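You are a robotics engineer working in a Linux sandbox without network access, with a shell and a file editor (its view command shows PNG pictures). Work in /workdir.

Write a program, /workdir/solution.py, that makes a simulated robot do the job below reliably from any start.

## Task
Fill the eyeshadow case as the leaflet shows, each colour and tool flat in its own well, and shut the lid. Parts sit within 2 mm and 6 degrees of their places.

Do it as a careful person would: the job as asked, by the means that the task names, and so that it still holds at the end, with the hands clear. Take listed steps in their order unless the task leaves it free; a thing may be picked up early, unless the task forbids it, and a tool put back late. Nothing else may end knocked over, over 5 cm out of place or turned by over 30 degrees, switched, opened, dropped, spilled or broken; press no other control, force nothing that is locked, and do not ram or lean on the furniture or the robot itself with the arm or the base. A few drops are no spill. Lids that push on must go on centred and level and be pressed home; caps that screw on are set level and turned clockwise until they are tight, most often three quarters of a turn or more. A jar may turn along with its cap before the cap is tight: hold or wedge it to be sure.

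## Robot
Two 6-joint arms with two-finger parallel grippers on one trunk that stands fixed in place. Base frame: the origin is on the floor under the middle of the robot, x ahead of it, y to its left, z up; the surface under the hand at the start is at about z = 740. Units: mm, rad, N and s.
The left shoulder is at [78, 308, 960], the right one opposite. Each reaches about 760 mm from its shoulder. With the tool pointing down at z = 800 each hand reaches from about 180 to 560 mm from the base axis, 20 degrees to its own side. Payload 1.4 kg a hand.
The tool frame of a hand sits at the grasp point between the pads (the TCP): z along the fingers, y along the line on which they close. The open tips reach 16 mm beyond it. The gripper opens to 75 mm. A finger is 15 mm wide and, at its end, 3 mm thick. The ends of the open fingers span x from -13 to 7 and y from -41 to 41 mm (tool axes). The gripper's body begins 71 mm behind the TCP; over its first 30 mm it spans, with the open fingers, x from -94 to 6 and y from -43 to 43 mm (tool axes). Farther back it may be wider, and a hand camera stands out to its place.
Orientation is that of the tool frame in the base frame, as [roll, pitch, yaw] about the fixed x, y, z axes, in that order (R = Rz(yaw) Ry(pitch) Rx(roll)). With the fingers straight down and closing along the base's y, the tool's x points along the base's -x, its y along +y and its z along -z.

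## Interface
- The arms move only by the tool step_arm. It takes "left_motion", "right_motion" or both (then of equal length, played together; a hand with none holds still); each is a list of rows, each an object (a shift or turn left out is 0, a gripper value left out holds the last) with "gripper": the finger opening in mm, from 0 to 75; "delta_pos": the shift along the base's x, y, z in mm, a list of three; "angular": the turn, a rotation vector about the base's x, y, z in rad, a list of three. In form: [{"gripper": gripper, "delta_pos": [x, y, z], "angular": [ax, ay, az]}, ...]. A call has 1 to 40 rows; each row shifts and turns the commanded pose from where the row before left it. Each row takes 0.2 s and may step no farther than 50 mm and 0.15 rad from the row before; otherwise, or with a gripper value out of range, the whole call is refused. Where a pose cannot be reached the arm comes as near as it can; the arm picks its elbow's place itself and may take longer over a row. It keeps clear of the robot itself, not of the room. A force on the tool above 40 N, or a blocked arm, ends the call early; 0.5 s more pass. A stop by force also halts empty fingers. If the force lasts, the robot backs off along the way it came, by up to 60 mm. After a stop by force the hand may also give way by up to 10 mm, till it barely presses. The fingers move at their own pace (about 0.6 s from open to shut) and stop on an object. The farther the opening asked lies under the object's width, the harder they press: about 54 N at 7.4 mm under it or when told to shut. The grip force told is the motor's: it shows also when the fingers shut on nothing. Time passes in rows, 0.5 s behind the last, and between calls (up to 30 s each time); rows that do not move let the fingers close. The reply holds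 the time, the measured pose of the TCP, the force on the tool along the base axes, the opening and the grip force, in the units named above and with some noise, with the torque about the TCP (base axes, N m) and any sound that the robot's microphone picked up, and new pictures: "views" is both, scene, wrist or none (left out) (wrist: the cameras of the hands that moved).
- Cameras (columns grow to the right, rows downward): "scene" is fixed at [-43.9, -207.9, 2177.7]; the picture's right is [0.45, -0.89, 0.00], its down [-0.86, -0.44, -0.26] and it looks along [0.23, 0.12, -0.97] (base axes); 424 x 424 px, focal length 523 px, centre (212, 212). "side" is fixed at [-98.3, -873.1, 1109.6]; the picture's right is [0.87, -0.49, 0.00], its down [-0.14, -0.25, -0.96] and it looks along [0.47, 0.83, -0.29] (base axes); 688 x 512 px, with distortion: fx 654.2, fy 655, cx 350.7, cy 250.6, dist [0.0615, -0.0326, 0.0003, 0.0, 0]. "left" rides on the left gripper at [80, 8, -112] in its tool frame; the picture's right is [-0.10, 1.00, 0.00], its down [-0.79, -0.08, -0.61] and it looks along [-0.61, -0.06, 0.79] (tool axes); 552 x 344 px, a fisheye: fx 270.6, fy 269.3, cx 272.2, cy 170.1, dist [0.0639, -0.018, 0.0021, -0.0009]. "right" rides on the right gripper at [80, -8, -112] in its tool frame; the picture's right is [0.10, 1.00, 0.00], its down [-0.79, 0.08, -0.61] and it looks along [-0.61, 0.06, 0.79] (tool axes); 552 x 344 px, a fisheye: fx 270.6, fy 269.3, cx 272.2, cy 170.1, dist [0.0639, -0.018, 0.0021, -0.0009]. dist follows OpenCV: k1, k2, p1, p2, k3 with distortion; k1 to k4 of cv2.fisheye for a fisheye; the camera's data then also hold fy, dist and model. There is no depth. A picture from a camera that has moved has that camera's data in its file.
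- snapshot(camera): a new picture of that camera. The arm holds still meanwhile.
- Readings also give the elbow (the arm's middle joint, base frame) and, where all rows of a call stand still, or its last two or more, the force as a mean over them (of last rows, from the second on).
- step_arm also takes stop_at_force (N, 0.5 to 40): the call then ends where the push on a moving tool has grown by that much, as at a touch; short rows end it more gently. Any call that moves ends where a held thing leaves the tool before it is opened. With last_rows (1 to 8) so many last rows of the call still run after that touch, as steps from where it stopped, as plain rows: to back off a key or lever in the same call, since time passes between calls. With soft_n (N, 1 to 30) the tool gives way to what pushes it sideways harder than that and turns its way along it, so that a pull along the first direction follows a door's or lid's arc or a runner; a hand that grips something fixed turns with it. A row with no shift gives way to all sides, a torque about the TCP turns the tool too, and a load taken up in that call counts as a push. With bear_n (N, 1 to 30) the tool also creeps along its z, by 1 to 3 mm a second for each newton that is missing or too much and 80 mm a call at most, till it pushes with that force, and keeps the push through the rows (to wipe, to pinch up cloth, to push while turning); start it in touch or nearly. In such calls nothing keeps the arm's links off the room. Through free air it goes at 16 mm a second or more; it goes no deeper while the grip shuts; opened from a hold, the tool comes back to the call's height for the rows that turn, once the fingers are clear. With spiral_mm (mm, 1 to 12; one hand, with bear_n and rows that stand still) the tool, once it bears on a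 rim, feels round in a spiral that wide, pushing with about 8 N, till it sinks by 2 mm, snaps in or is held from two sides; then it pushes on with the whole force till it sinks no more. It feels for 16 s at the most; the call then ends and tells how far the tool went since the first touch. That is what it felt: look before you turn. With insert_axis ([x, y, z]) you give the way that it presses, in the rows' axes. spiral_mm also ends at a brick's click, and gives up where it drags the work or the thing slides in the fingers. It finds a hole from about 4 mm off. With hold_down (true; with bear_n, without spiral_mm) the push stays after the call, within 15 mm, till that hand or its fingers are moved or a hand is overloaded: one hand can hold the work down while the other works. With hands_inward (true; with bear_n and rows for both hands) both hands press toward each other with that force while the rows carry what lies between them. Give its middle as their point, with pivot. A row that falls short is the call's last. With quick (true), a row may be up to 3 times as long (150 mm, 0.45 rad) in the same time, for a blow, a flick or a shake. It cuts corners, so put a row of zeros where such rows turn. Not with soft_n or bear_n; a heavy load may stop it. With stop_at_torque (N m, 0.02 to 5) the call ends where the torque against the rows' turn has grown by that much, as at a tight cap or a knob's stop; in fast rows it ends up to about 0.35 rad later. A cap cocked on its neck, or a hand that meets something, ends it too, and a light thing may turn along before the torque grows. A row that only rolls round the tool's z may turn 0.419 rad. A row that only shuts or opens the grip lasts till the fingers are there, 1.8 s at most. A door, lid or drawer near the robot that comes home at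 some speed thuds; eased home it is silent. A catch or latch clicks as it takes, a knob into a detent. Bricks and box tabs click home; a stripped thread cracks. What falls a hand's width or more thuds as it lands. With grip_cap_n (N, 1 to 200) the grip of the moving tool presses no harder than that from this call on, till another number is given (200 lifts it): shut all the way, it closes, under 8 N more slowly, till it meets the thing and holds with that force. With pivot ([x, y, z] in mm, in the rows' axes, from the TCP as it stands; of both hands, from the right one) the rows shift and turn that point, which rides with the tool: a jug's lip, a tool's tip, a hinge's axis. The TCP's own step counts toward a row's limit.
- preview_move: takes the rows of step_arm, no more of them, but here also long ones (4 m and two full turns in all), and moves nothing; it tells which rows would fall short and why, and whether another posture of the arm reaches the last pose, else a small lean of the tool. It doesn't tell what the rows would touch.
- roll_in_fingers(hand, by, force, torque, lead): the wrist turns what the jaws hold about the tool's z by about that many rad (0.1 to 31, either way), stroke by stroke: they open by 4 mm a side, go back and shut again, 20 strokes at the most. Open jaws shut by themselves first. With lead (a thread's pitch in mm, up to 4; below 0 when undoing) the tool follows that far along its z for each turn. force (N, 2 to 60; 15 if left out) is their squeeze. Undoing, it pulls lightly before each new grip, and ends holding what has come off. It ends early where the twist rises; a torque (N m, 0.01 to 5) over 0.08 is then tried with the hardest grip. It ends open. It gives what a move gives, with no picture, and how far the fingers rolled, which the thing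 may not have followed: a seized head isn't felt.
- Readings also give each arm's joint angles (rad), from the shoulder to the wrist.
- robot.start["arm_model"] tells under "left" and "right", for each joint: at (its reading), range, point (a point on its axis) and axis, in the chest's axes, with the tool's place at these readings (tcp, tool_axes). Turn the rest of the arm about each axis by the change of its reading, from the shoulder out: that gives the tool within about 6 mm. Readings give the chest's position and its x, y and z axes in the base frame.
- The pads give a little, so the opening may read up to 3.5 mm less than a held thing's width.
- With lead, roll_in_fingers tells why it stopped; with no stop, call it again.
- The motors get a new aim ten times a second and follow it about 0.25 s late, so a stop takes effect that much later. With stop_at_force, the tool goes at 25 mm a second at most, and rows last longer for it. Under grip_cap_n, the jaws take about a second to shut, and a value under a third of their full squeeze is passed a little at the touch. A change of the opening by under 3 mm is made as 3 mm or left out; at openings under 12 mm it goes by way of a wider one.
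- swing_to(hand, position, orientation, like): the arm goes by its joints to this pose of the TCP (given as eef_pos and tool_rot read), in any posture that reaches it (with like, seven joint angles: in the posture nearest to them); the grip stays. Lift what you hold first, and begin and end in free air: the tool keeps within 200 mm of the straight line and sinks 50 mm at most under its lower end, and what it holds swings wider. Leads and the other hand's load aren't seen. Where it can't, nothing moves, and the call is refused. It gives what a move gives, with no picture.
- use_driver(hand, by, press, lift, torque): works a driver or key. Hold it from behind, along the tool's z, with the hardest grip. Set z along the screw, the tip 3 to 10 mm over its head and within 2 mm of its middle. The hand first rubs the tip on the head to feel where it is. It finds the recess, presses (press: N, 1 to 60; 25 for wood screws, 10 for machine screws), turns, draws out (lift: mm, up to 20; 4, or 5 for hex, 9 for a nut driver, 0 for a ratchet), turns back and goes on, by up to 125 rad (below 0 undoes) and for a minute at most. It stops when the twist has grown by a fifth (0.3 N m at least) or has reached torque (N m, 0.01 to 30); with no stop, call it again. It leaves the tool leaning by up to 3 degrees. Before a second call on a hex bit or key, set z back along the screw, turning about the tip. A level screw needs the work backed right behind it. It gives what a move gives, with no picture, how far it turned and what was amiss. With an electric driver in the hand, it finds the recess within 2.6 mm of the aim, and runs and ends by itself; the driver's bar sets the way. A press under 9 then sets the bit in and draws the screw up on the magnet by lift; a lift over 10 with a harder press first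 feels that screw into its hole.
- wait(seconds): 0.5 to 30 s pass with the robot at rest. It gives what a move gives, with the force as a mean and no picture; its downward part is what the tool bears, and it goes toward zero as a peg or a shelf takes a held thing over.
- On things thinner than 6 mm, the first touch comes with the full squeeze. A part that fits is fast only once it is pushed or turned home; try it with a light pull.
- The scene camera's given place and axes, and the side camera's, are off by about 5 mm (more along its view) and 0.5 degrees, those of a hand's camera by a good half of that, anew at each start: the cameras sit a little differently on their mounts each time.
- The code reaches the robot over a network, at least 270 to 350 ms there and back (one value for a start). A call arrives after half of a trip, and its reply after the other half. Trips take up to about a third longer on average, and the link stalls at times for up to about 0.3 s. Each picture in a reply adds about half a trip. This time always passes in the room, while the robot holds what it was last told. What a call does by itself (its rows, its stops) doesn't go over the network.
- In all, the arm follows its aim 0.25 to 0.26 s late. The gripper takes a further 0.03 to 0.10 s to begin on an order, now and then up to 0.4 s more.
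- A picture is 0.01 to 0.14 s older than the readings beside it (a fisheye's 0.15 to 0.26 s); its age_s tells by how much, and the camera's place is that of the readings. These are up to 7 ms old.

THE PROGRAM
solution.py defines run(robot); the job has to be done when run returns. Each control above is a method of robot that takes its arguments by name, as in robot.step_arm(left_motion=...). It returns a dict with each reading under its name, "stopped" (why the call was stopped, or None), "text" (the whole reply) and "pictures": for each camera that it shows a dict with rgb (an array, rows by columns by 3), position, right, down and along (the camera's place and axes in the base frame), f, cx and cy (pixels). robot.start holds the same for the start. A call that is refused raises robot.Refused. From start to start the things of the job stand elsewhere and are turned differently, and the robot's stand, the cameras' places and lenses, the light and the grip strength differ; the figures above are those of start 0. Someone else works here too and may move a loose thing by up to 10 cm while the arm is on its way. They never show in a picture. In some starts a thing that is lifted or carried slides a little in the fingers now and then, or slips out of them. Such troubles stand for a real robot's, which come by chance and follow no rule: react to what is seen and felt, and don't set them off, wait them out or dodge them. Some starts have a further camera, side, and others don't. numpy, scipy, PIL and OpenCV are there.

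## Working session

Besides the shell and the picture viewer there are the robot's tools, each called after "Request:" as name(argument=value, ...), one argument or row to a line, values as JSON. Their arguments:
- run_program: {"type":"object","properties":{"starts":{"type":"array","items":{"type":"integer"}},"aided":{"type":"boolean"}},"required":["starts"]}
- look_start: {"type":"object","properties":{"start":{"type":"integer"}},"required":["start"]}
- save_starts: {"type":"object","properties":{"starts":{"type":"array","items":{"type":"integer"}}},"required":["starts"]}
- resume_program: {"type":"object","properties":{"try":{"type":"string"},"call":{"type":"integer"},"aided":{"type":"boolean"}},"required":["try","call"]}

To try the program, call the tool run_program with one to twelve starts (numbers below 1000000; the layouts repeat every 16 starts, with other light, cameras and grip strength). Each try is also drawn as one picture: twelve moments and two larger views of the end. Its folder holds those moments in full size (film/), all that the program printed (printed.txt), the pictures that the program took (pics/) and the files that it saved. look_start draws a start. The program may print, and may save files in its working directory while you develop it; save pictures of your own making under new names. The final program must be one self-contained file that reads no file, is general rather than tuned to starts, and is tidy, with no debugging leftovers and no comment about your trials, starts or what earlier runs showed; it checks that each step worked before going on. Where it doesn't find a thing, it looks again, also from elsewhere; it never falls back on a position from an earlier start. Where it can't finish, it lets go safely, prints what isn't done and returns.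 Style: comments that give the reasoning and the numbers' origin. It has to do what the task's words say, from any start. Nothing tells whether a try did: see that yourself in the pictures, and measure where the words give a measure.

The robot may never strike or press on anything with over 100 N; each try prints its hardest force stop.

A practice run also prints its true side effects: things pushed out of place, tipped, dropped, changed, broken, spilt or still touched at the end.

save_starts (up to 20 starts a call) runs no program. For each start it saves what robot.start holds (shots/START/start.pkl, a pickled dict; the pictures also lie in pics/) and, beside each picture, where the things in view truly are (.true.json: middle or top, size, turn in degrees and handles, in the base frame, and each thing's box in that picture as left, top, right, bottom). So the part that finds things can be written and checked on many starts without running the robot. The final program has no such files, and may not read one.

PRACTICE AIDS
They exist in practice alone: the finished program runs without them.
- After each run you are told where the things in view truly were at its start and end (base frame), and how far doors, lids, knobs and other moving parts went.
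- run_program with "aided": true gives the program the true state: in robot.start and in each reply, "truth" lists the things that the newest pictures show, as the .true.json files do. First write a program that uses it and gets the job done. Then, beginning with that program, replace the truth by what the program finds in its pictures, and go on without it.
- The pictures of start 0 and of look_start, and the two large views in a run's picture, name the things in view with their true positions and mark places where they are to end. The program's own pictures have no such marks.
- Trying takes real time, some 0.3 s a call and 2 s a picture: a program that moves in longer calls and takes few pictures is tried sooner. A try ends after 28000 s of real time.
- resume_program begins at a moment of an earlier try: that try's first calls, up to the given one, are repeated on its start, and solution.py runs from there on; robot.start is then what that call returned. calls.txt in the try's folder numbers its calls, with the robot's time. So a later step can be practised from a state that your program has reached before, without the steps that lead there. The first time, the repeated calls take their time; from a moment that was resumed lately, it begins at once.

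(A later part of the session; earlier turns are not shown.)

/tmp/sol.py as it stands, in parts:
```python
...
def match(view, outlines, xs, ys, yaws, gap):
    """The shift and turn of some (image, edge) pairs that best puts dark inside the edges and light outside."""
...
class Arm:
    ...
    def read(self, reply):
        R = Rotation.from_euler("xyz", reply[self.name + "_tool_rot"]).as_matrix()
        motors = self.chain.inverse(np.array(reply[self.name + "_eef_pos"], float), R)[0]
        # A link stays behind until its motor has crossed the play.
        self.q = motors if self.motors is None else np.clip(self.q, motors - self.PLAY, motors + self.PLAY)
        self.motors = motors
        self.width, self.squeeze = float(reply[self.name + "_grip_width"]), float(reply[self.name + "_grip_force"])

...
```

```bash
cd /workdir; for s in 58 90 106 74 42; do echo == $s; grep -E "shove|level|found|FAILED|NOT" runs/035_start$s/log.txt | cut -c1-170; done
```

```text
== 58
32 107 found purple [253.94 315.52 -10.58] [-0.  0.  1.] -19.60 True 2.16
32 107 shove 4.32 [253.94 315.52 -10.58] [246.11 290.67  -6.66] [253.47 343.15  -6.66] [ 0.77 -0.11 -0.63] [ 0.62 -0.09  0.78] 7.88
34 121 shove sight ([ 3.8  -1.93 -0.  ] -0.30 0.90)
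36 130 shoved [-0.95 -4.92 -5.56]
43 150 found purple [262.88 358.84 -10.6 ] [-0. -0.  1.] -19.60 True 2.24
43 150 shove -0.72 [262.88 358.84 -10.6 ] [271.91 363.19  -7.24] [205.66 396.15  -7.24] [ 0.85 -0.07 -0.52] [-0.49  0.25 -0.83] 4.07
45 168 shove sight ([ 0.64 -4.16 -0.  ] -0.53 0.83)
47 174   level [ 3.17 -0.93  2.04]
48 175   level [ 4.91 -0.81  1.4 ]
49 177   level [ 5.38 -0.78  1.3 ]
51 189 shoved [11.17 -2.53 -5.53]
55 198 found purple [258.85 360.2  -10.62] [-0. -0.  1.] -19.60 True 1.69
55 198 shove -1.38 [258.85 360.2  -10.62] [265.38 352.86  -7.94] [191.59 358.49  -7.94] [ 0.84 -0.06 -0.54] [-0.54  0.04 -0.84] 11.40
57 218 shove sight ([ 0.61 -3.1  -0.  ] -0.53 1.00)
59 224   level [-0.54 -0.74  2.26]
60 225   level [-0.44 -0.73  2.26]
61 227   level [-0.44 -0.73  2.26]
63 238 shoved [-0.25 -2.93  1.81]
71 264 found purple [195.77 368.87 -10.54] [-0. -0.  1.] -19.60 True 1.28
71 264 shove -0.86 [195.77 368.87 -10.54] [212.44 357.13  -4.23] [173.8  376.    -4.23] [ 0.69 -0.05 -0.72] [-0.67  0.33 -0.67] 26.94
73 287 shove sight ([-2.03 -0.46 -0.  ] -0.42 0.98)
75 296 shoved [ 1.32 -3.86 -1.85]
83 317 found purple [165.67 383.12 -10.64] [-0.  0.  1.] -19.60 True 1.79
== 90
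33 122 found purple [256.61 313.27 -10.61] [0. 0. 1.] -19.60 True 2.37
33 122 shove 5.30 [256.61 313.27 -10.61] [248.73 288.43  -6.66] [256.19 340.9   -6.66] [ 0.77 -0.11 -0.63] [ 0.62 -0.09  0.78] 4.22
35 136 shove sight ([ 3.39  0.52 -0.  ] -0.35 1.00)
35 136 shove 7.23 [256.61 313.27 -10.61] [249.03 288.38  -7.07] [256.42 340.87  -7.07] [ 0.79 -0.11 -0.6 ] [ 0.6  -0.08  0.8 ] 4.99
37 145 shove sight ([-0.91  0.85 -0.  ] -0.33 1.00)
39 151   level [-0.39 -1.87  0.88]
40 152   level [ 0.09 -1.91  0.75]
41 154   level [ 0.41 -1.94  0.25]
42 159 shoved [ 0.16 -2.31 -4.62]
51 182 found purple [257.77 361.49 -10.6 ] [-0. -0.  1.] -19.60 True 1.85
51 182 shove -1.26 [257.77 361.49 -10.6 ] [269.57 364.13  -6.88] [208.57 394.19  -6.88] [ 0.84 -0.06 -0.54] [-0.51  0.25 -0.82] 2.88
55 207 shove sight ([ 6.5  -2.69 -0.  ] -0.58 1.00)
55 207 shove -0.39 [257.77 361.49 -10.6 ] [257.92 355.75  -7.07] [188.12 361.13  -7.07] [ 0.8  -0.06 -0.6 ] [-0.6   0.05 -0.8 ] 4.03
57 219 shove sight ([ 0.03  0.17 -0.  ] -0.49 1.00)
59 224   level [ 4.39 -0.06  3.09]
60 225   level [6.16 0.07 2.42]
61 227   level [ 7.63 -0.06  2.03]
63 239 shoved [13.82 -2.54 -4.88]
66 250 found purple [261.24 359.8  -10.61] [0. 0. 1.] -19.60 True 2.36
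66 250 shove -0.66 [261.24 359.8  -10.61] [270.26 364.17  -7.24] [212.91 392.58  -7.24] [ 0.85 -0.06 -0.52] [-0.49  0.24 -0.83] 4.95
69 274 shove sight ([-0.35 -1.33 -0.  ] -0.58 1.00)
71 279   level [ 0.08 -2.34  2.19]
72 281   level [ 0.08 -2.34  2.19]
73 282   level [ 0.08 -2.34  2.19]
75 293 shoved [ 0.6  -1.74  3.78]
82 313 found purple [228.41 376.62 -10.61] [ 0. -0.  1.] -19.60 True 1.95
82 313 shove 0.54 [228.41 376.62 -10.61] [251.65 369.63  -7.07] [178.76 373.63  -7.07] [ 0.8  -0.04 -0.6 ] [-0.6   0.03 -0.8 ] 17.84
85 342 shove sight ([-1.63 -0.52 -0.  ] -0.57 1.00)
87 354 shoved [ 2.45 -2.1  -0.5 ]
94 372 found purple [166.64 378.53 -10.64] [-0. -0.  1.] -19.60 True 3.11
== 106
31 109 found purple [253.13 314.98 -10.62] [-0. -0.  1.] -19.60 True 2.05
31 109 shove -1.09 [253.13 314.98 -10.62] [255.21 291.15  -5.61] [239.11 382.75  -5.61] [ 0.83 -0.12 -0.54] [0.53 0.44 0.72] 2.47
34 125 shove sight ([ 5.31 -0.63 -0.  ] -0.54 0.98)
34 125 shove 5.57 [253.13 314.98 -10.62] [245.29 290.13  -6.66] [252.68 342.61  -6.66] [ 0.77 -0.11 -0.63] [ 0.62 -0.09  0.78] 3.30
36 136 shove sight ([ 1.26 -1.05 -0.  ] -0.43 1.00)
36 136 shove 6.97 [253.13 314.98 -10.62] [245.52 290.1   -7.07] [252.98 342.58  -7.07] [ 0.79 -0.11 -0.6 ] [ 0.6  -0.08  0.8 ] 5.92
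38 145 shove sight ([-1.86  0.38 -0.  ] -0.41 0.94)
40 150   level [-0.86 -0.84 -1.01]
41 155 shoved [-2.17 -1.43 -4.74]
48 177 found purple [258.19 361.23 -10.63] [-0. -0.  1.] -19.60 True 1.84
48 177 shove -1.97 [258.19 361.23 -10.63] [273.7  353.23  -7.94] [190.93 359.42  -7.94] [ 0.84 -0.06 -0.54] [-0.54  0.04 -0.84] 3.08
51 202 shove sight ([ 4.74 -3.68 -0.  ] -0.66 1.00)
51 202 shove -0.67 [258.19 361.23 -10.63] [267.22 365.57  -7.24] [201.02 398.64  -7.24] [ 0.85 -0.07 -0.52] [-0.49  0.25 -0.83] 3.76
53 214 shove sight ([-1.27  0.26 -0.01] -0.64 1.00)
55 219   level [ 1.74 -1.86  1.1 ]
56 221   level [ 2.11 -1.9   0.91]
57 223   level [ 2.11 -1.9   0.91]
59 234 shoved [ 6.94 -4.66  2.65]
67 260 found purple [208.93 387.76 -10.62] [ 0. -0.  1.] -19.60 True 1.26
== 74
31 111 found purple [252.93 316.43 -10.6 ] [ 0. -0.  1.] -19.60 True 2.24
31 111 shove -1.20 [252.93 316.43 -10.6 ] [255.07 292.6   -5.61] [238.76 384.16  -5.61] [ 0.83 -0.12 -0.54] [0.53 0.44 0.72] 2.76
34 127 shove sight ([ 5.46 -1.33 -0.  ] -0.39 0.79)
34 127 shove 5.55 [252.93 316.43 -10.6 ] [245.12 291.57  -6.66] [252.45 344.06  -6.66] [ 0.77 -0.11 -0.63] [ 0.62 -0.09  0.78] 3.34
36 138 shove sight ([ 1.9  -1.39 -0.  ] -0.34 0.79)
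36 138 shove 7.14 [252.93 316.43 -10.6 ] [245.35 291.54  -7.07] [252.76 344.02  -7.07] [ 0.79 -0.11 -0.6 ] [ 0.6  -0.08  0.8 ] 5.31
38 148 shove sight ([-2.26  1.53 -0.  ] -0.37 0.79)
40 154   level [ 3.77 -0.98  4.01]
41 155   level [ 2.09 -0.84 -1.02]
42 160 shoved [ 1.51  0.05 -5.59]
49 183 found purple [257.67 364.56 -10.62] [ 0. -0.  1.] -19.60 True 1.51
49 183 shove -3.36 [257.67 364.56 -10.62] [273.23 356.63  -7.94] [190.43 362.42  -7.94] [ 0.84 -0.06 -0.54] [-0.54  0.04 -0.84] 3.75
52 206 shove sight ([ 5.29 -3.7  -0.  ] -0.55 0.98)
52 206 shove -2.54 [257.67 364.56 -10.62] [268.2  356.93  -7.94] [190.42 362.73  -7.94] [ 0.84 -0.06 -0.54] [-0.54  0.04 -0.84] 3.22
55 220 shove sight ([ 0.28 -0.61 -0.  ] -0.58 0.98)
57 225   level [ 2.08 -0.52  0.55]
58 227   level [ 3.14 -0.52 -0.36]
60 240 shoved [ 9.44 -3.02  1.55]
68 266 found purple [209.52 371.34 -10.56] [0. 0. 1.] -19.60 True 1.48
68 266 shove -0.45 [209.52 371.34 -10.56] [231.97 364.53  -6.66] [149.14 369.9   -6.66] [ 0.78 -0.05 -0.63] [-0.63  0.04 -0.78] 33.23
70 297 shove sight ([-3.37 -0.81 -0.  ] -0.57 0.77)
72 302   level [ 0.97 -2.13  0.27]
73 304   level [ 0.76 -2.21  0.18]
74 306   level [ 0.66 -2.22 -0.02]
75 314 shoved [ 2.91 -0.89  1.43]
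83 334 found purple [143.32 378.18 -10.7 ] [0. 0. 1.] -19.60 True 3.07
== 42
31 99 found purple [253.06 315.58 -10.64] [ 0. -0.  1.] -19.60 True 2.30
31 99 shove -1.09 [253.06 315.58 -10.64] [255.15 291.75  -5.61] [238.99 383.34  -5.61] [ 0.83 -0.12 -0.54] [0.53 0.44 0.72] 2.57
34 116 shove sight ([ 6.2  -1.75 -0.  ] -0.38 1.00)
34 116 shove 5.84 [253.06 315.58 -10.64] [245.2  290.74  -6.66] [252.63 343.21  -6.66] [ 0.77 -0.11 -0.63] [ 0.62 -0.09  0.78] 2.37
36 126 shove sight ([ 2.61 -0.74 -0.  ] -0.42 1.00)
36 126 shove 7.59 [253.06 315.58 -10.64] [245.45 290.7   -7.07] [252.91 343.18  -7.07] [ 0.79 -0.11 -0.6 ] [ 0.6  -0.08  0.8 ] 3.73
38 135 shove sight ([-0.83  0.45 -0.  ] -0.40 1.00)
40 144 shoved [ -1.85 -12.2   -4.65]
47 166 found purple [258.42 351.18 -10.66] [ 0. -0.  1.] -19.60 True 1.91
47 166 shove -5.00 [258.42 351.18 -10.66] [271.06 353.61  -7.24] [201.62 389.14  -7.24] [ 0.85 -0.08 -0.52] [-0.49  0.25 -0.83] 4.15
49 187 shove sight ([ 3.   -3.05 -0.  ] -0.58 1.00)
49 187 shove -4.28 [258.42 351.18 -10.66] [266.71 355.43  -6.88] [200.96 389.39  -6.88] [ 0.84 -0.08 -0.54] [-0.51  0.26 -0.82] 2.39
52 200 shove sight ([ 1.57  0.17 -0.  ] -0.65 1.00)
52 200 shove -4.01 [258.42 351.18 -10.66] [267.52 355.4   -7.24] [201.75 389.33  -7.24] [ 0.85 -0.08 -0.52] [-0.49  0.25 -0.83] 2.93
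54 209 shove sight ([-0.24  0.28 -0.  ] -0.57 1.00)
56 214   level [ 6.54 -1.36 -0.31]
58 226 shoved [21.81 -4.58  1.71]
66 253 found purple [220.41 376.89 -10.64] [0. 0. 1.] -19.60 True 1.71
66 253 shove 1.39 [220.41 376.89 -10.64] [243.64 369.88  -7.07] [170.75 373.95  -7.07] [ 0.8  -0.04 -0.6 ] [-0.6   0.03 -0.8 ] 26.44
68 280 shove sight ([-1.93 -0.98 -0.  ] -0.55 1.00)
70 292 shoved [ 1.76 -2.36 -2.54]
77 310 found purple [154.49 379.1  -10.63] [ 0. -0.  1.] -19.60 True 3.10
```

```bash
cd /workdir; python3 - <<'EOF'
import glob,re,numpy as np,collections
G=collections.defaultdict(list)
for f in glob.glob('runs/024_*/log.txt')+glob.glob('runs/035_*/log.txt'):
    name=None; touched=False; L=open(f).read().splitlines()
    for l in L:
        m=re.match(r'\d+ \d+ found (\w+)',l)
        if m: name=m[1]; touched=False; pre=None
        if ' touch ' in l: touched=True; z=float(l.split('[')[1].strip(']').split()[2])
        m=re.match(r'\d+ \d+ sight .* ([\d.]+) (-?[\d.]+)$',l)
        if m and not touched: pre=float(m[2])
        if m and touched and pre is not None: G[name].append((pre,float(m[2]),z)); touched=False; pre=None
for n,g in G.items():
    g=np.array(g); print(n,len(g),g.mean(0).round(2),g.std(0).round(2))
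EOF
grep -n "def follow" -A48 dev/p4_pans.py
```

```text
applicator 13 [-0.12 -0.06 -2.67] [0.14 0.13 1.01]
brush 12 [ 0.02  0.09 -2.88] [0.09 0.1  0.94]
pencil 13 [ 0.04  0.08 -2.31] [0.06 0.07 0.76]
pearl 14 [-0.06 -0.04 -1.51] [0.24 0.14 1.76]
champagne 12 [-0.21 -0.06 -2.47] [0.14 0.11 1.  ]
rose 12 [-0.17 -0.05 -2.34] [0.13 0.14 1.25]
bronze 12 [-0.17 -0.05 -2.36] [0.1  0.09 0.91]
white 13 [-0.14 -0.06 -2.21] [0.21 0.13 0.92]
grey 17 [-0.62 -0.47 -3.27] [0.28 0.32 1.63]
yellow 18 [-0.56 -0.36 -3.43] [0.13 0.12 1.06]
orange 12 [-0.35 -0.33 -1.6 ] [0.11 0.1  2.01]
red 12 [-0.4  -0.3  -2.52] [0.13 0.1  1.23]
pink 13 [-0.21 -0.2  -1.49] [0.26 0.12 2.06]
purple 26 [-0.36 -0.27 -1.45] [0.28 0.22 3.43]
green 12 [-0.35 -0.24 -2.51] [0.09 0.09 1.24]
teal 12 [-0.47 -0.38 -2.32] [0.11 0.09 0.79]
blue 12 [-0.34 -0.22 -2.71] [0.11 0.08 1.05]
brown 12 [-0.29 -0.23 -1.95] [0.16 0.1  1.58]
black 12 [-0.22 -0.28 -0.5 ] [0.3  0.15 2.97]
253:def follow(view, shape, p, R, reaches=(3.5, 2.5), spread=FREE, give=0.4, floor=None, dark=False, support=0.7):
254-    """The thing near a guessed pose, by whichever kind of outline is the cleaner; None if it is not there."""
255-    fits = []
256-    dark = dark or case.distance(view.on_level(view.pixel(p), 0.0)) < 10
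257-    for kind in (ToolSight,) if shape.tool else (Sight, RimSight) if dark else (Sight,):
258-        at, axes = p, R
259-        for reach in reaches:
260-            fit = Fit(shape, [kind(view, shape, at, axes, reach)], p, R, spread, floor, give)
261-            at, axes = fit.p, fit.R
262-            if fit.support < 0.4:
263-                break
264-        fits += [fit] * int(fit.support > support)
265-    return min(fits, key=lambda fit: fit.cost, default=None)
266-
267-
268-def distinct(fits):
269-    """Of some poses of one thing, best first, those that truly differ."""
270-    fits = sorted(fits, key=lambda f: f.cost / len(f.shape.edge))
271-    return [f for k, f in enumerate(fits) if f.shape is fits[0].shape and all(f.R[:, 2] @ g.R[:, 2] < 0.99 for g in fits[:k])]
272-
273-
274-def find_pans(view, near=None, radius=0.0):
275-    """All faces in a picture, or those round a place, each as the list of its possible poses, best first."""
276-    found = []
277-    for uv in patches(view):
278-        spot = view.on_level(uv.mean(0), BOARD_Z)
279-        away = np.linalg.norm(spot - view.p)
280-        if near is not None and np.linalg.norm((spot - near)[:2]) > radius + 20 or view.p[2] < 0.3 * away:
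281-            continue
282-        fits = []
283-        colour = np.median(view.sample(view.rgb, (uv + uv.mean(0)) / 2), axis=0) / view.board
284-        for shape in (ROUND, DEEP):
285-            if min(min(misfits(shape, colour, dim).values()) for dim in (0, 1.2)) > 6:
286-                continue
287-            # A patch ends two to four pixels inside its edge, the farther the stronger the contrast.
288-            for p, R in (pose for pixels in (2.2, 3.7) for pose in poses_of(view, widened(uv, pixels), shape)):
289-                if any(f.shape is shape and f.support > 0.9 and f.R[:, 2] @ R[:, 2] > 0.96 for f in fits):
290-                    continue
291-                if abs(np.linalg.norm(p - view.p) / away - 1) < 0.3 and R[2, 2] > -0.3 and unit(view.p - p) @ R[:, 2] > 0.22:
292-                    fit = follow(view, shape, p, R, give=0.01)
293-                    fit = fit and fit.sights[0].shown > 0.6 and rest(shape, fit.sights, fit.p, fit.R)
294-                    if fit and fit.support > 0.7 and fit.R[2, 2] > -0.25 and unit(view.p - fit.p) @ fit.R[:, 2] > 0.22:
295-                        fits.append(named(fit))
296-        fits = distinct(f for f in fits if f.name != "well" and f.doubt < 8)
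297-        found += [fits] * bool(fits)
298-    found.sort(key=lambda fits: fits[0].cost)
299-    return [f for k, f in enumerate(found) if all(np.linalg.norm(f[0].p - g[0].p) > 9 for g in found[:k])]
300-
301-
```

```bash
cd /workdir; cat dev/p1_core.py; sed -n 110,210p dev/p2_model.py
```

```text
"""Fill the eyeshadow case as its leaflet shows and shut the lid."""
import copy

import cv2
import numpy as np
from scipy import ndimage as ndi
from scipy.spatial.transform import Rotation

cv2.setNumThreads(1)
UP = np.array([0.0, 0.0, 1.0])
HANDS = ("left", "right")
rad = np.radians


# ---------------------------------------------------------------- small geometry

def unit(v):
    v = np.asarray(v, float)
    return v / np.maximum(np.linalg.norm(v, axis=-1, keepdims=True), 1e-12)


def turn(w):
    """Rotation matrix of a rotation vector."""
    return cv2.Rodrigues(np.asarray(w, float))[0]


def turn_of(R):
    """Rotation vector of a rotation matrix."""
    return Rotation.from_matrix(R).as_rotvec()


def wrap(a, period=2 * np.pi):
    return (a + period / 2) % period - period / 2


def heading(a):
    return np.array([np.cos(a), np.sin(a), 0.0])


def tool_axes(yaw, pitch=0.0):
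    """Fingers down, camera toward -heading(yaw); pitch swings the tips ahead along the heading."""
    return turn([0, 0, yaw]) @ turn([0, -pitch, 0]) @ np.diag([-1.0, 1.0, -1.0])


def solve(residual, x, spread, noise, soft, rounds=2):
    """Least squares with a zero-mean prior of the given spread; misfits beyond `soft` count less (Cauchy)."""
    x, prior = np.array(x, float), 1 / np.square(spread)
    for _ in range(rounds):
        r = residual(x)
        J = np.stack([(residual(x + 1e-3 * e) - r) / 1e-3 for e in np.eye(len(x))], 1)
        step = np.zeros(len(x))
        for scale in (4 * soft, 2 * soft, soft, soft, soft):
            w = 1 / (1 + ((r + J @ step) / scale) ** 2) / np.square(noise)
            step = -np.linalg.solve(J.T @ (J * w[:, None]) + np.diag(prior), J.T @ (w * r) + prior * x)
        x += step
    return x


# ---------------------------------------------------------------- pictures

class View:
    """A picture with its lens model and the place (p) and axes (R) of its camera."""

    def __init__(self, picture):
        self.rgb = np.asarray(picture["rgb"], np.float32)
        self.grey = self.rgb.mean(2)
        self.p = np.array(picture["position"], float)
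        u, _, vt = np.linalg.svd(np.array([picture[k] for k in ("right", "down", "along")], float).T)
        self.R = u @ vt
        self.f = np.array([picture["f"], picture.get("fy", picture["f"])], float)
        self.c = np.array([picture["cx"], picture["cy"]], float)
        self.fisheye = picture.get("model") == "fisheye"
        self.k = np.array(picture.get("dist", np.zeros(5)), float)
        self.hidden = np.zeros(self.grey.shape, np.uint8)

    def stretch(self, s):
        """Radial distortion factor for a squared angle (fisheye) or a squared tangent."""
        k = self.k
        if self.fisheye:
            return 1 + s * (k[0] + s * (k[1] + s * (k[2] + s * k[3])))
        return 1 + np.minimum(s, 1) * (k[0] + np.minimum(s, 1) * k[1])

    def pixel(self, X, p=None, R=None):
        d = (np.asarray(X, float) - (self.p if p is None else p)) @ (self.R if R is None else R)
        r = np.hypot(d[..., 0], d[..., 1]) + 1e-9
        t = np.arctan2(r, d[..., 2])
        t = np.minimum(t, 1.7) if self.fisheye else np.tan(np.minimum(t, 1.4))
        return d[..., :2] * (t * self.stretch(t * t) / r)[..., None] * self.f + self.c

    def ray(self, uv):
        a = (np.asarray(uv, float) - self.c) / self.f
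        bent = t = np.linalg.norm(a, axis=-1) + 1e-9
        for _ in range(8):
            t = bent / self.stretch(t * t)
        t = t if self.fisheye else np.arctan(t)
        return np.concatenate([a * (np.sin(t) / bent)[..., None], np.cos(t)[..., None]], -1) @ self.R.T

    def on_level(self, uv, z):
        d = self.ray(uv)
        return self.p + d * ((z - self.p[2]) / np.minimum(d[..., 2], -1e-3))[..., None]

    def sample(self, image, uv):
        uv = np.asarray(uv, np.float32)
        flat = uv.reshape(-1, 2)
        rows = -(-len(flat) // 1024)
        grid = np.resize(flat, (max(rows, 1) * 1024, 2)).reshape(-1, 1024, 2)
        out = cv2.remap(image, grid, None, cv2.INTER_CUBIC, borderMode=cv2.BORDER_REPLICATE)
        return out.reshape(-1, *image.shape[2:])[:len(flat)].reshape(uv.shape[:-1] + image.shape[2:])

    def shows(self, uv, margin=4):
        h, w = self.grey.shape
        u, v = np.round(uv[..., 0]).astype(int), np.round(uv[..., 1]).astype(int)
        inside = (u >= margin) & (u < w - margin) & (v >= margin) & (v < h - margin)
        return inside & (self.hidden[np.clip(v, 0, h - 1), np.clip(u, 0, w - 1)] == 0)


# ---------------------------------------------------------------- kinematics

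class Chain:
    """One arm: a swivel, three parallel pitch joints, a sideways wrist joint and a roll."""
    USED = [0, 1, 3, 4, 5, 6]  # the third of the seven reported joints does not exist on this arm

    def __init__(self, model, chest, axes):
        self.at = np.array(model["at"], float)[self.USED]
        self.range = np.array(model["range"], float)[self.USED]
        self.point = np.array(model["point"], float)[self.USED] @ axes + chest
        self.axis = unit(np.array(model["axis"], float)[self.USED] @ axes)
        self.tcp = np.array(model["tcp"], float) @ axes + chest
        u, _, vt = np.linalg.svd((np.array(model["tool_axes"], float) @ axes).T)
        self.R = u @ vt
        self.base = self.point[0]
        # The last two axes meet in a point that rides with the tool.
        s = np.linalg.lstsq(np.c_[self.axis[4], -self.axis[5]], self.point[5] - self.point[4], rcond=None)[0]
        wrist = self.point[4] + s[0] * self.axis[4]
        self.wrist = (wrist - self.tcp) @ self.R
        self.hand = np.linalg.norm(wrist - self.point[3])
        self.upper, self.fore = np.linalg.norm(np.diff(self.point[1:4], axis=0), axis=1)
        self.shoulder = np.array([np.linalg.norm((self.point[1] - self.base)[:2]), self.point[1, 2]])
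        side = np.cross(UP, unit((wrist - self.base) * [1, 1, 0]))
        self.sense = np.sign([self.axis[0] @ UP, *(self.axis[1:4] @ side),
                              self.axis[4] @ np.cross(side, self.R[:, 2]), self.axis[5] @ self.R[:, 2]])
        self.zero = self.angles(self.tcp, self.R)[0]

    def forward(self, q):
        R, t = np.eye(3), np.zeros(3)
        for point, axis, angle in zip(self.point, self.axis, q - self.at):
            Q = turn(axis * angle)
            R, t = R @ Q, t + R @ (point - Q @ point)
        return R @ self.tcp + t, R @ self.R

    def angles(self, p, R):
        """Link angles for a pose, and by how many mm the stretched arm would outreach it."""
        wrist = p + R @ self.wrist - self.base * [1, 1, 0]
        swivel = np.arctan2(wrist[1], wrist[0])
        x, _, z = (turn([0, 0, -swivel]) @ R).T
        hand = np.arctan2(-z[0], -z[2])
        along = np.array([-np.sin(hand), 0, -np.cos(hand)])
        across = np.array([along[2], 0, -along[0]])
        sideways = np.arctan2(-z[1], z @ along)
        roll = np.arctan2(x @ np.cross(z, across), x @ across)
        r, h = np.array([np.hypot(*wrist[:2]), wrist[2]]) - self.hand * along[::2] - self.shoulder
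        d = np.hypot(r, h)
        a, b = self.upper, self.fore
        elbow = np.arccos(np.clip((d * d - a * a - b * b) / (2 * a * b), -1, 1))
        upper = np.arctan2(r, h) - np.arctan2(b * np.sin(elbow), a + b * np.cos(elbow))
        return np.array([swivel, upper, elbow, hand - upper - elbow, sideways, roll]), a + b - d

    def inverse(self, p, R):
        angles, spare = self.angles(p, R)
        return self.at + (angles - self.zero) * self.sense, spare


# ---------------------------------------------------------------- edges

def trace(start, end, outward, count):
    """Points along a straight edge, as rows of place, direction and the way to its bright side."""
    start, end = np.array(start, float), np.array(end, float)
    share = (np.arange(count)[:, None] + 0.5) / count
    return np.stack(np.broadcast_arrays(start + share * (end - start), unit(end - start), outward), 1)


def placed(edge, p, R):
    edge = edge @ R.T
    edge[:, 0] += p
    return edge


def across(view, edge):
    """Pixels of edge points and the picture's directions across the edge, toward its bright side."""
    uv = view.pixel(edge[:, 0])
    n = unit(view.pixel(edge[:, 0] + 0.1 * edge[:, 1]) - uv)[:, ::-1] * [1, -1]
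    return uv, n * np.sign(((view.pixel(edge[:, 0] + 0.1 * edge[:, 2]) - uv) * n).sum(1, keepdims=True))


def profiles(view, image, uv, n, reach):
    """The image along each direction in quarter pixels, averaged over three pixels' width."""
    s = np.arange(-reach - 1, reach + 1.01, 0.25)
    t = n[:, ::-1] * [1, -1]
    at = uv[:, None] + n[:, None] * s[:, None]
    return s, sum(view.sample(image, at + k * t[:, None]) for k in (-1, 0, 1)) / 3


def peaks(s, score):
    """Where each row of scores is highest, between samples, and that height (0 if it is at an end)."""
    k = score[:, 4:-4].argmax(1) + 4
    a, b, c = (score[np.arange(len(k)), k + i] for i in (-1, 0, 1))
    return s[k] + 0.125 * (a - c) / np.minimum(a - 2 * b + c, -1e-6), b * (k > 4) * (k < len(s) - 5)


def find_steps(view, edge, reach):
    """The dark-to-bright steps within `reach` pixels of an edge: model points, pixels found, normals."""
    uv, n = across(view, edge)
    seen = view.shows(uv - n * min(reach, 4)) & view.shows(uv + n * min(reach, 4))
    edge, uv, n = edge[seen], uv[seen], n[seen]
    s, grey = profiles(view, view.grey, uv, n, reach)
    offset, slope = peaks(s, 4 * ndi.gaussian_filter1d(grey, 2.0, axis=1, order=1))
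    good = slope > 0.06 * grey.mean(1)
    return edge[good, 0], (uv + n * offset[:, None])[good], n[good]


def match(view, outlines, xs, ys, yaws, gap):
    """The shift and turn of some (image, edge) pairs that best puts dark inside the edges and light outside."""
    shifts = np.array([(x, y, 0) for x in xs for y in ys], np.float32)
    best = (-np.inf,)
    for yaw in yaws:
        score = 0
        for image, edge in outlines:
            uv = [view.pixel((edge[:, 0] + d * edge[:, 2]) @ turn([0, 0, yaw]).T + shifts[:, None]) for d in (-gap, gap)]
            inner, outer = (view.sample(image, at) for at in uv)
            contrast = np.clip((outer - inner) / (np.abs(outer) + 5), -0.4, 0.4) / 0.4
            score = score + (contrast * view.shows(uv[0]) * view.shows(uv[1])).mean(1) / len(outlines)
        best = max(best, (score.max(), yaw, int(score.argmax())))
    return shifts[best[2]].astype(float), best[1], best[0]


def around(middle, span, step):
    return middle + step * np.arange(-(span // step), span // step + 1)
        aside = np.cross(x, toward)
        rows = [[axis + s * x + way * aside * np.interp(s, self.stations, self.radii), x, way * aside]
                for way in (-1, 1) for s in np.linspace(self.stations[0] + 2, self.stations[-1] - 2, 16)]
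        # The butt shows the far half of its rim to an eye behind it; the tip hides the far half of the other end.
        for k, way, half in ((0, -1, np.sign(eye[0] - self.stations[0])), (-1, 1, 1)):
            for a in np.linspace(-0.55, 0.55, 5):
                out = half * toward * np.cos(a) + aside * np.sin(a)
                rows.append([axis + self.stations[k] * x + self.radii[k] * out, np.cross(x, out), way * x])
        return np.array(rows)

    def tinge(self, view):
        """A picture in which the handle has about 1 and grey things 0, whatever the shade."""
        return cv2.GaussianBlur((view.rgb / view.board) @ self.tint / (view.grey / view.board.mean() + 0.5), (0, 0), 0.8)


ROUND, DEEP = Shape((27, 27), 0.6, (28.86, 28.86)), Shape((49, 28), 0.65, (51.0, 29.7))
TOOLS = {"applicator": Stick([(-36.4, 4.65), (13, 4.75), (19.7, 3.3)], (2.7, -4.5, 1.8)),
         "brush": Stick([(-36.3, 4.2), (10, 4.3), (25, 3.6)], (-1.4, 5.2, -3.8)),
         "pencil": Stick([(-36.3, 4.1), (19.5, 4.1)], (-2.6, 0, 2.6))}

# The leaflet's view from above, row by row from the hinge and from left to right: each row's shape, x and pitch,
# and each powder's red, green and blue as multiples of the board's grey.
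ROWS = [(DEEP, 55.2, 63.45, {"pearl": (1.45, 1.38, 1.27), "champagne": (1.3, 1.07, 0.78), "rose": (1.37, 0.97, 0.98),
                             "bronze": (1.0, 0.62, 0.41)}),
        (ROUND, 11.95, 42.3, {"white": (1.5, 1.49, 1.48), "yellow": (1.42, 1.19, 0.24), "orange": (1.5, 0.76, 0.28),
                              "red": (1.2, 0.27, 0.3), "pink": (1.52, 0.87, 1.14), "purple": (0.68, 0.38, 0.97)}),
        (ROUND, -31.3, 42.3, {"green": (0.47, 0.91, 0.39), "teal": (0.19, 0.93, 0.95), "blue": (0.32, 0.55, 1.15),
                              "grey": (0.84, 0.85, 0.91), "brown": (0.68, 0.44, 0.28), "black": (0.22, 0.21, 0.22)})]
SHAPE = {name: shape for shape, _, _, row in ROWS for name in row} | TOOLS
COLOUR = {name: np.array(colour) for *_, row in ROWS for name, colour in row.items()}
# The leaflet's second step puts in the tools, in the front row with their tips to the right, and the deep pans.
WELL = {name: np.array([x, pitch * ((len(row) - 1) / 2 - k), WELL_Z + HEIGHT])
        for _, x, pitch, row in [(None, -66.0, 84.6, TOOLS), *ROWS] for k, name in enumerate(row)}
SEATED = turn([0, 0, -np.pi / 2])
NEUTRAL = ("white", "grey")
# What else has a pan's outline: the bare metal of one that lies face down, and an empty well.
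OTHERS = {"metal": np.array([1.0, 0.98, 0.95]), "well": np.array([0.36, 0.35, 0.36])}


def case_outline(camera):
    """The dark case against the board: a wall that faces the camera shows its foot, the others their top."""
    sides = []
    for axis in (0, 1):
        for sign in (-1, 1):
            out, run = sign * np.eye(3)[axis], np.eye(3)[1 - axis] * (CASE[1 - axis] - 10)
            middle = out * CASE[axis] + UP * BOARD_Z * (camera @ out > CASE[axis])
            sides.append(trace(middle - run, middle + run, out, int(CASE[1 - axis] / 2.5)))
    return np.concatenate(sides)


def well_outline(camera, name):
    """An empty well's rim, where the shaded wall under it faces the camera."""
    edge = placed(SHAPE[name].well, WELL[name] * [1, 1, 0], SEATED)
    return edge[(unit(camera - edge[:, 0]) * edge[:, 2]).sum(1) < -0.3]


def frame_outline(corners, count):
    """The edges of a flat four-cornered thing."""
    corners = np.array(corners, float)
    return np.concatenate([trace(a, b, unit((a + b) / 2 - corners.mean(0)), count)
                           for a, b in zip(corners, np.roll(corners, -1, 0))])


def find_station(picture):
    """From the scene camera: the case's place and yaw in the base frame, the leaflet's in the case's, a score."""
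    view = View(picture)
    view.p[2] -= 740 - TABLE_Z
    tint = 100 * (view.rgb[..., 0] - view.rgb[..., 2]) / (view.grey + 10)
    # Board and leaflet are grey and white on a table of warm wood.
    warmth = cv2.GaussianBlur(np.maximum(tint - np.percentile(tint, 10), 0) + 5, (0, 0), 0.8)
    (x0, y0), (x1, y1) = BOARD
    board = frame_outline([[x, y, BOARD_Z] for x, y in ((x0, y0), (x1, y0), (x1, y1), (x0, y1))], 9)
    outlines = [(view.grey, case_outline(np.zeros(3))[::6]), (warmth, board)]
    p, yaw, _ = match(view, outlines, around(450, 230, 12), around(0, 360, 12), around(0, 0.5, 0.07), 12)
    p, yaw, score = match(view, outlines, around(p[0], 16, 2), around(p[1], 16, 2), around(yaw, 0.07, 0.01), 4)
    back = turn([0, 0, -yaw])
    view.p, view.R = back @ (view.p - p), back @ view.R
    top = LEAFLET[1] * np.array([np.cos(LEAN), 0, np.sin(LEAN)])
    sheet = np.array([[0, -1, 0], [0, 1, 0], [0, 1, 0], [0, -1, 0]]) * LEAFLET[0] / 2 + [0 * top, 0 * top, top, top]
    outlines = [(warmth, frame_outline(sheet + UP * TABLE_Z, 12))]
    at, turned, _ = match(view, outlines, around(270, 60, 8), around(0, 120, 8), around(0, 0.4, 0.04), 10)
    at, turned, _ = match(view, outlines, around(at[0], 12, 2), around(at[1], 12, 2), around(turned, 0.05, 0.01), 4)
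    return p + UP * (740 - TABLE_Z), yaw, (at, turned), score


def finger_corners(width, side):
    """Corners of one finger in the tool frame: the tip's three, its back's knee and heel, the pad's heel."""
    corners = [[6.15, 0, 14.4], [6.15, 2.8, 14.4], [-4.3, 0, 14.4], [6.35, 7.47, -12.8], [6.5, 20.7, -45],
               [-53.9, 2.5, -40]]
    return (np.array(corners) + [0, width / 2, 0]) * [1, side, 1]


def finger_outline(width):
    lines = []
    for side in (-1, 1):
        inner, outer, rear, knee, heel, pad = finger_corners(width, side)
        lines += [trace(inner, outer, UP, 7)[2:5], trace(outer, knee, [0, side, 0], 12)[1:],
                  trace(knee, heel, [0, side, 0], 16), trace(rear - [0, 0.8 * side, 0], pad, [0, -side, 0], 26)[5:]]
    return np.concatenate(lines)
```

```bash
cd /workdir; sed -n 1,252p dev/p4_pans.py; sed -n 300,340p dev/p4_pans.py
```

```text
# ---------------------------------------------------------------- finding pans

# Brightness, and two colour differences that count double: the metal round the powder has every brightness.
OPPONENT = np.array([[1, 1, 1], [3, -3, 0], [1.7, 1.7, -3.4]], np.float32).T / 3


def board_colour(view):
    """The grey board's colour in this picture, against which all others are taken; None if it is not in sight."""
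    x, y = np.meshgrid(np.arange(-100, 215, 12.0), np.arange(-330, 335, 12.0))
    X = np.stack([x.ravel(), y.ravel(), np.full(x.size, BOARD_Z)], 1)
    X = X[(np.abs(case.local(X)[:, 1]) > CASE[1] + 12) | (case.local(X)[:, 0] < -CASE[0] - 8)]
    uv = view.pixel(X)
    seen = view.shows(uv, 8) & (unit(X - view.p)[:, 2] < -0.4)
    return np.median(view.sample(view.rgb, uv[seen]), axis=0) if seen.sum() > 20 else None


def patches(view):
    """Outlines of evenly coloured, convex patches that could be a pan's face."""
    smooth = cv2.GaussianBlur(np.sqrt(view.rgb + 8), (0, 0), 1.0) @ OPPONENT
    slope = np.sqrt((cv2.Sobel(smooth, -1, 1, 0) ** 2 + cv2.Sobel(smooth, -1, 0, 1) ** 2).sum(2))
    found = []
    for level in np.percentile(slope, 35) * np.array([9, 5.5, 3.6, 2.6, 2.0]):
        even = cv2.morphologyEx(((slope < level) & (view.hidden == 0)).astype(np.uint8), cv2.MORPH_OPEN, np.ones((3, 3)))
        _, labels, stats, middles = cv2.connectedComponentsWithStats(even, connectivity=4)
        spots = view.on_level(middles, BOARD_Z)
        mm = np.linalg.norm(spots - view.p, axis=1) / view.f[0]
        area = stats[:, 4] * mm ** 2
        for k in np.nonzero((stats[:, 4] > 25) & (area > 60) & (area < 2000) & (mm < 2))[0]:
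            x, y, w, h, count = stats[k]
            hull = cv2.convexHull(np.argwhere(labels[y:y + h, x:x + w] == k)[:, ::-1].astype(np.int32))[:, 0] + [x, y]
            if count > 0.85 * cv2.contourArea(hull) and all(np.linalg.norm(middles[k] - m) > 2.5 for m, _ in found):
                found.append((middles[k], hull.astype(float)))
    return [hull for _, hull in found]


def widened(uv, pixels):
    ring = pixels * np.array([heading(a)[:2] for a in np.arange(12) * np.pi / 6])
    return cv2.convexHull((uv[:, None] + ring).reshape(-1, 2).astype(np.float32))[:, 0]


def poses_of(view, uv, shape):
    """The poses in which a face of this shape has the outline's middle and second moments."""
    rays = view.ray(uv)
    axis = unit(rays.mean(0))
    right = unit(np.cross(view.R[:, 1], axis))
    frame = np.c_[right, np.cross(axis, right), axis]
    flat = 1000 * rays @ frame[:, :2] / (rays @ axis)[:, None]
    m = cv2.moments(flat.astype(np.float32))
    middle = np.array([m["m10"], m["m01"]]) / m["m00"]
    sizes, axes = np.linalg.eigh(np.array([[m["mu20"], m["mu11"]], [m["mu11"], m["mu02"]]]) / m["m00"])
    root = axes * np.sqrt(np.maximum(sizes, 1e-3)) @ axes.T
    # Stretched to equal moments a rectangle is a square, whose sides show its turn.
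    angle = rad(cv2.minAreaRect(((flat - middle) @ np.linalg.inv(root)).astype(np.float32))[2])
    for spin in (0.0,) if shape.round else (angle, angle + np.pi / 2):
        A = root @ turn([0, 0, spin])[:2, :2] / shape.moments
        _, s, vt = np.linalg.svd(A)
        for sign in (-1, 1):
            long, short = (frame @ np.vstack([A / s[0], sign * np.sqrt(1 - (s[1] / s[0]) ** 2) * vt[1]])).T
            yield view.p + frame @ np.r_[middle, 1000] / s[0], np.c_[long, -short, np.cross(short, long)]


class Sight:
    """Where a face's outline runs in one picture: going outward, the first clear step away from its colour.

    Blur moves that step inward by some 0.2 mm, more or less so with colour and lens: `grow` is this likely error.
    """
    grow = -0.2
    sway = 1.2  # pixels by which the whole picture may be off against a later one

    def __init__(self, view, shape, p, R, reach):
        self.view, self.edge = view, shape.edge
        inner = view.pixel(p + np.concatenate([shape.edge[::2, 0] * 0.3, shape.edge[:, 0] * 0.62]) @ R.T)
        inner = view.sample(view.rgb, inner[view.shows(inner, 1)])
        uv, n = across(view, placed(self.edge, p, R))
        seen = view.shows(uv - n * reach, 2) & view.shows(uv + n * 2, 2)
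        self.index, self.uv, self.n = np.zeros(0, int), uv[:0], n[:0]
        self.shown, self.colour, self.rim = seen.mean(), np.ones(3), 0.0
        if len(inner) < 12 or seen.sum() < 8:
            return
        self.colour = np.median(inner, axis=0)
        s, rgb = profiles(view, view.rgb, uv[seen], n[seen], reach)
        change = ndi.gaussian_filter1d((rgb - self.colour) @ OPPONENT, 2.0, axis=1)
        offset, good = self.steps(s, change)
        self.index, self.uv, self.n = np.nonzero(seen)[0][good], (uv[seen] + n[seen] * offset[:, None])[good], n[seen][good]
        if good.any():
            self.rim = np.median(np.where(np.abs(s - offset[:, None]) < 1.2, change[..., 0], -np.inf).max(1)[good])

    def steps(self, s, change):
        slope = 4 * np.gradient(np.linalg.norm(change, axis=2), axis=1)
        least = np.maximum(0.4 * slope.max(1, keepdims=True), 2.5)
        top = (slope >= least) & (slope >= np.roll(slope, -1, 1)) & (slope >= np.roll(slope, 1, 1))
        first = top[:, 2:].argmax(1) + 2
        offset, height = peaks(s, np.where(np.arange(len(s)) <= first[:, None] + 1, slope, 0))
        return offset, height >= least[:, 0]

    def misfit(self, p, R, grow, shift=0.0):
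        edge = self.edge[self.index]
        return ((self.view.pixel(p + (edge[:, 0] + grow * edge[:, 2]) @ R.T) + shift - self.uv) * self.n).sum(1)


class RimSight(Sight):
    """Against the dark case, the outer edge of the bright rim is the plainer one: the steepest fall in brightness."""
    grow = 0.6

    def steps(self, s, change):
        offset, fall = peaks(s, -4 * np.gradient(change[..., 0], axis=1))
        return offset, fall > 4


class ToolSight(Sight):
    """Where a handle's outline runs in one picture: the steepest fall of its tinge."""
    grow = 0.0

    def __init__(self, view, shape, p, R, reach):
        self.view, self.edge = view, shape.outline((view.p - p) @ R)
        uv, n = across(view, placed(self.edge, p, R))
        seen = view.shows(uv - n * 2, 2) & view.shows(uv + n * 2, 2)
        s, tinge = profiles(view, shape.tinge(view), uv, n, reach)
        offset, fall = peaks(s, -4 * ndi.gaussian_filter1d(tinge, 2.5, axis=1, order=1))
        good = seen & (fall > 0.05)
        self.index, self.uv, self.n, self.shown = np.nonzero(good)[0], (uv + n * offset[:, None])[good], n[good], seen.mean()


class Fit:
    """The pose of a face that best explains some sights, held near (p, R) within `spread` (mm and 0.01 rad).

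    Each outline may be too large or small by `give` mm.
    """

    def __init__(self, shape, sights, p, R, spread, floor=None, give=0.3, steady=False):
        count = len(sights)

        def pose(x):
            return p + x[:3], R @ turn(0.01 * x[3:6])

        def misfit(x):
            at, axes = pose(x)
            shifts = np.r_[x[6 + count:], 0, 0].reshape(-1, 2)
            out = [s.misfit(at, axes, s.grow + grow, shift) for s, grow, shift in zip(sights, x[6:], shifts)]
            if floor is not None:
                out.append(np.full(25, 0.2 * (shape.hull(at, axes)[:, 2].min() - floor)))
            return np.concatenate(out)

        spread = np.r_[spread, np.full(count, give), np.repeat([0.4 if steady else s.sway for s in sights[:-1]], 2)]
        if shape.tool:
            spread[3] = 0.01  # a turn about its own axis does not show
        x = solve(misfit, np.zeros(len(spread)), spread, 0.7, 0.5, rounds=3)
        self.shape, self.sights, (self.p, self.R), self.grow = shape, sights, pose(x), sights[-1].grow + x[5 + count]
        r = misfit(x)
        found = sum(len(s.index) for s in sights)
        shown = sum(s.shown * len(s.edge) for s in sights)
        self.support = (np.abs(r[:found]) < (1.2 if shape.tool else 0.7)).sum() / max(shown, 1)
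        self.cost = 0.5 * np.log1p((r / 0.5) ** 2).sum() + 0.8 * (shown - found) + ((x / spread) ** 2).sum()
        self.tilt = np.arccos(np.clip(self.R[2, 2], -1, 1))


FREE = np.array([30, 30, 30, 50, 50, 50])
FLAT = np.array([30, 30, 1.0, 1.0, 1.0, 50])


def levelled(R):
    return turn([0, 0, np.arctan2(R[1, 0], R[0, 0])])


def rest(shape, sights, p, R):
    """The likeliest way in which a pan near this pose rests: flat on a surface, or leaning with its foot on one."""
    eye, fits = sights[-1].view.p, []
    for floor in (TABLE_Z, BOARD_Z, 0.0, WELL_Z, WELL_Z + HEIGHT) + (REST_Z,) * shape.tool:
        for axes, spread in ((levelled(R), FLAT), (R, FREE)):
            flat = spread is FLAT
            rise = -shape.hull(np.zeros(3), axes)[:, 2].min()
            scale = (floor + rise - eye[2]) / (p[2] - eye[2])
            at = eye + (p - eye) * scale
            hull = shape.hull(at, axes)
            foot = at if flat else hull[hull[:, 2].argmin()]
            surface = 0.0 if floor > BOARD_Z else floor
            borne = outside(at, *RESTS) < 0 if floor == REST_Z else ground(foot, -4) <= surface <= ground(foot, 4)
            if borne and floor in (0.0, WELL_Z) and (flat or floor == WELL_Z):
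                borne = case.sinks(hull if flat else foot) == (floor == WELL_Z)
            if abs(scale - 1) > 0.17 or not borne or (flat and R[2, 2] < 0.9):
                continue
            fit = Fit(shape, sights, at, axes, spread, None if flat else floor)
            hull = shape.hull(fit.p, fit.R)
            # Nothing reaches into the board, though what lies against its edge may seem to by the arm's error.
            fit.cost += max(0, (np.minimum(ground(hull, -9 if flat else -2), BOARD_Z) - hull[:, 2]).max() - 1.5) ** 2
            # It seldom lies on top of others, or on the board among the rests.
            fit.cost += 6 * (floor > 0) + 4 * (shape.tool and floor == BOARD_Z and outside(at, *RESTS) < 0)
            # A pan can only lean where there is an edge to lean on.
            if not flat:
                propped = floor > BOARD_Z or (ground(hull, 3).max() > floor and fit.tilt > 0.2)
                fit.cost += 3 if propped or fit.tilt > 1.35 else 9
            fit.floor, fit.flat = floor, flat
            fits.append(fit)
    return min(fits, key=lambda f: f.cost, default=None)


def unlike(colour, other, dim=0.0):
    """How much two colours differ. Shade changes the hue little, the brightness much, the more so by `dim`."""
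    colour, other = np.maximum(colour, 0.01), np.maximum(other, 0.01)
    shade = np.log(colour.sum() / other.sum())
    hue = np.log((colour / np.exp(shade) + 0.2) / (other + 0.2))
    return np.hypot(np.linalg.norm(hue) / 0.05, (shade + 0.2 * dim) / (0.16 + 0.08 * dim))


def misfits(shape, colour, dim=0.0):
    """How badly each name fits a colour."""
    names = {**{n: c for n, c in COLOUR.items() if SHAPE[n] is shape}, **OTHERS}
    return {name: unlike(colour, known, dim) for name, known in names.items()}


def surroundings(fit):
    """The colour just beyond a face, on the sides where the pan's own wall does not show."""
    view, edge = fit.sights[-1].view, placed(fit.shape.edge, fit.p, fit.R)
    uv = view.pixel(edge[:, 0] + 3.5 * edge[:, 2])
    uv = uv[view.shows(uv, 2) & ((unit(view.p - edge[:, 0]) * edge[:, 2]).sum(1) < 0.12)]
    return np.median(view.sample(view.rgb, uv), axis=0) / view.board if len(uv) > 4 else np.ones(3)


def named(fit):
    """Give a fit its name, and a doubt that is 1 to 3 for a good sight from near."""
    sight = fit.sights[-1]
    fit.doubt = 8 * (1 - fit.support) + np.linalg.norm(fit.p - sight.view.p) / 200
    if fit.shape.tool:
        fit.name = next(name for name in TOOLS if TOOLS[name] is fit.shape)
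        return fit
    colour, beyond, on_case = sight.colour / sight.view.board, surroundings(fit), case.distance(fit.p) < 0
    contrast = unlike(colour, beyond)
    # Where the board round it lies in the hand's shadow, so does the pan.
    if ground(fit.p, -20) == ground(fit.p, 25) == BOARD_Z:
        colour = colour / np.clip(beyond.mean() / 0.95, 0.7, 1)
    fit.misfits = misfits(fit.shape, colour, max(fit.tilt, 1.0 * on_case))
    fit.name, misfit = min(fit.misfits.items(), key=lambda item: item[1])
    # Only its bright rim tells the black pan from a well, whose floor looks like the case however that shines.
    if fit.name in ("black", "well") or on_case and contrast < 2:
        rimmed = sight.rim > 0.08 * sight.view.board.mean() and fit.grow < sight.grow + 0.9
        fit.name = "black" if rimmed and fit.name in ("black", "well") else "well"
    # A patch in the colour of what is round it is more often wood grain or a label than a pan.
    fit.doubt += misfit + 2.5 * max(0, 1 - contrast)
    return fit


def may_be(fit, name):
    """Whether a face could have this colour. In shadow or aslant, white, grey and bare metal look much alike."""
    if named(fit).name in (name, "well") or name == "black":
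        return fit.name == name
    if fit.tilt > 0.4 and {fit.name, name} < {*NEUTRAL, "metal"}:
        return True
    return fit.misfits[name] < min(fit.misfits.values()) + 1.8




def find_tools(view):
    """The tools in a picture: streaks of a handle's tinge and size, with something that stands out beyond one end."""
    found = []
    for shape in TOOLS.values():
        tinge = cv2.morphologyEx(shape.tinge(view), cv2.MORPH_CLOSE, np.ones((5, 5)))
        fits = []
        for level in (0.42, 0.58, 0.74):
            _, labels, stats, _ = cv2.connectedComponentsWithStats(((tinge > level) & (view.hidden == 0)).astype(np.uint8))
            for k in np.nonzero((stats[:, 4] > 150) & (stats[:, 4] < 6000))[0]:
                X = view.on_level(np.argwhere(labels == k)[:, ::-1], 0.0)
                along = np.linalg.svd(X - X.mean(0), full_matrices=False)[2][0]
                low, high = np.percentile(X @ along, [1, 99])
                scale = np.ptp(shape.stations) / (high - low + 1)
                if not 0.8 < scale < 1.25 or not 1.2 < (X @ np.cross(UP, along)).std() < 4.5:
                    continue
                middle = X.mean(0) + along * ((low + high) / 2 - X.mean(0) @ along)
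                middle = view.p + (middle - view.p) * min(scale, 1.15)
                ways = []
                for way in (along, -along):
                    p = middle - way * shape.stations[[0, -1]].mean()
                    beyond = p + np.arange(26, 35, 2.0)[:, None, None] * way + np.array([[0], [-7], [7]]) * np.cross(UP, way)
                    shade = np.log(np.maximum(view.sample(view.rgb, view.pixel(beyond)), 0) / view.board + 0.2)
                    ways.append((np.linalg.norm((shade[:, 1:] - shade[:, :1]) @ OPPONENT, axis=2).min(1).mean(), p, way))
                (butt, _, _), (tip, p, way) = sorted(ways, key=lambda w: w[0])
                fit = follow(view, shape, p + UP * HEIGHT / 2, np.c_[way, np.cross(UP, way), UP], (5, 3, 2.5), FREE * [1, 1, 1, 1, 0.1, 1], 0.2)
                fit = fit and fit.sights[0].shown > 0.93 and rest(shape, fit.sights, fit.p, fit.R)
                if fit and fit.support > 0.7 and tip > 0.1:
                    fits.append(named(fit))
                    fit.doubt += 4 * butt / tip
        found += [[min(fits, key=lambda f: f.doubt)]] if fits else []
    return found
```

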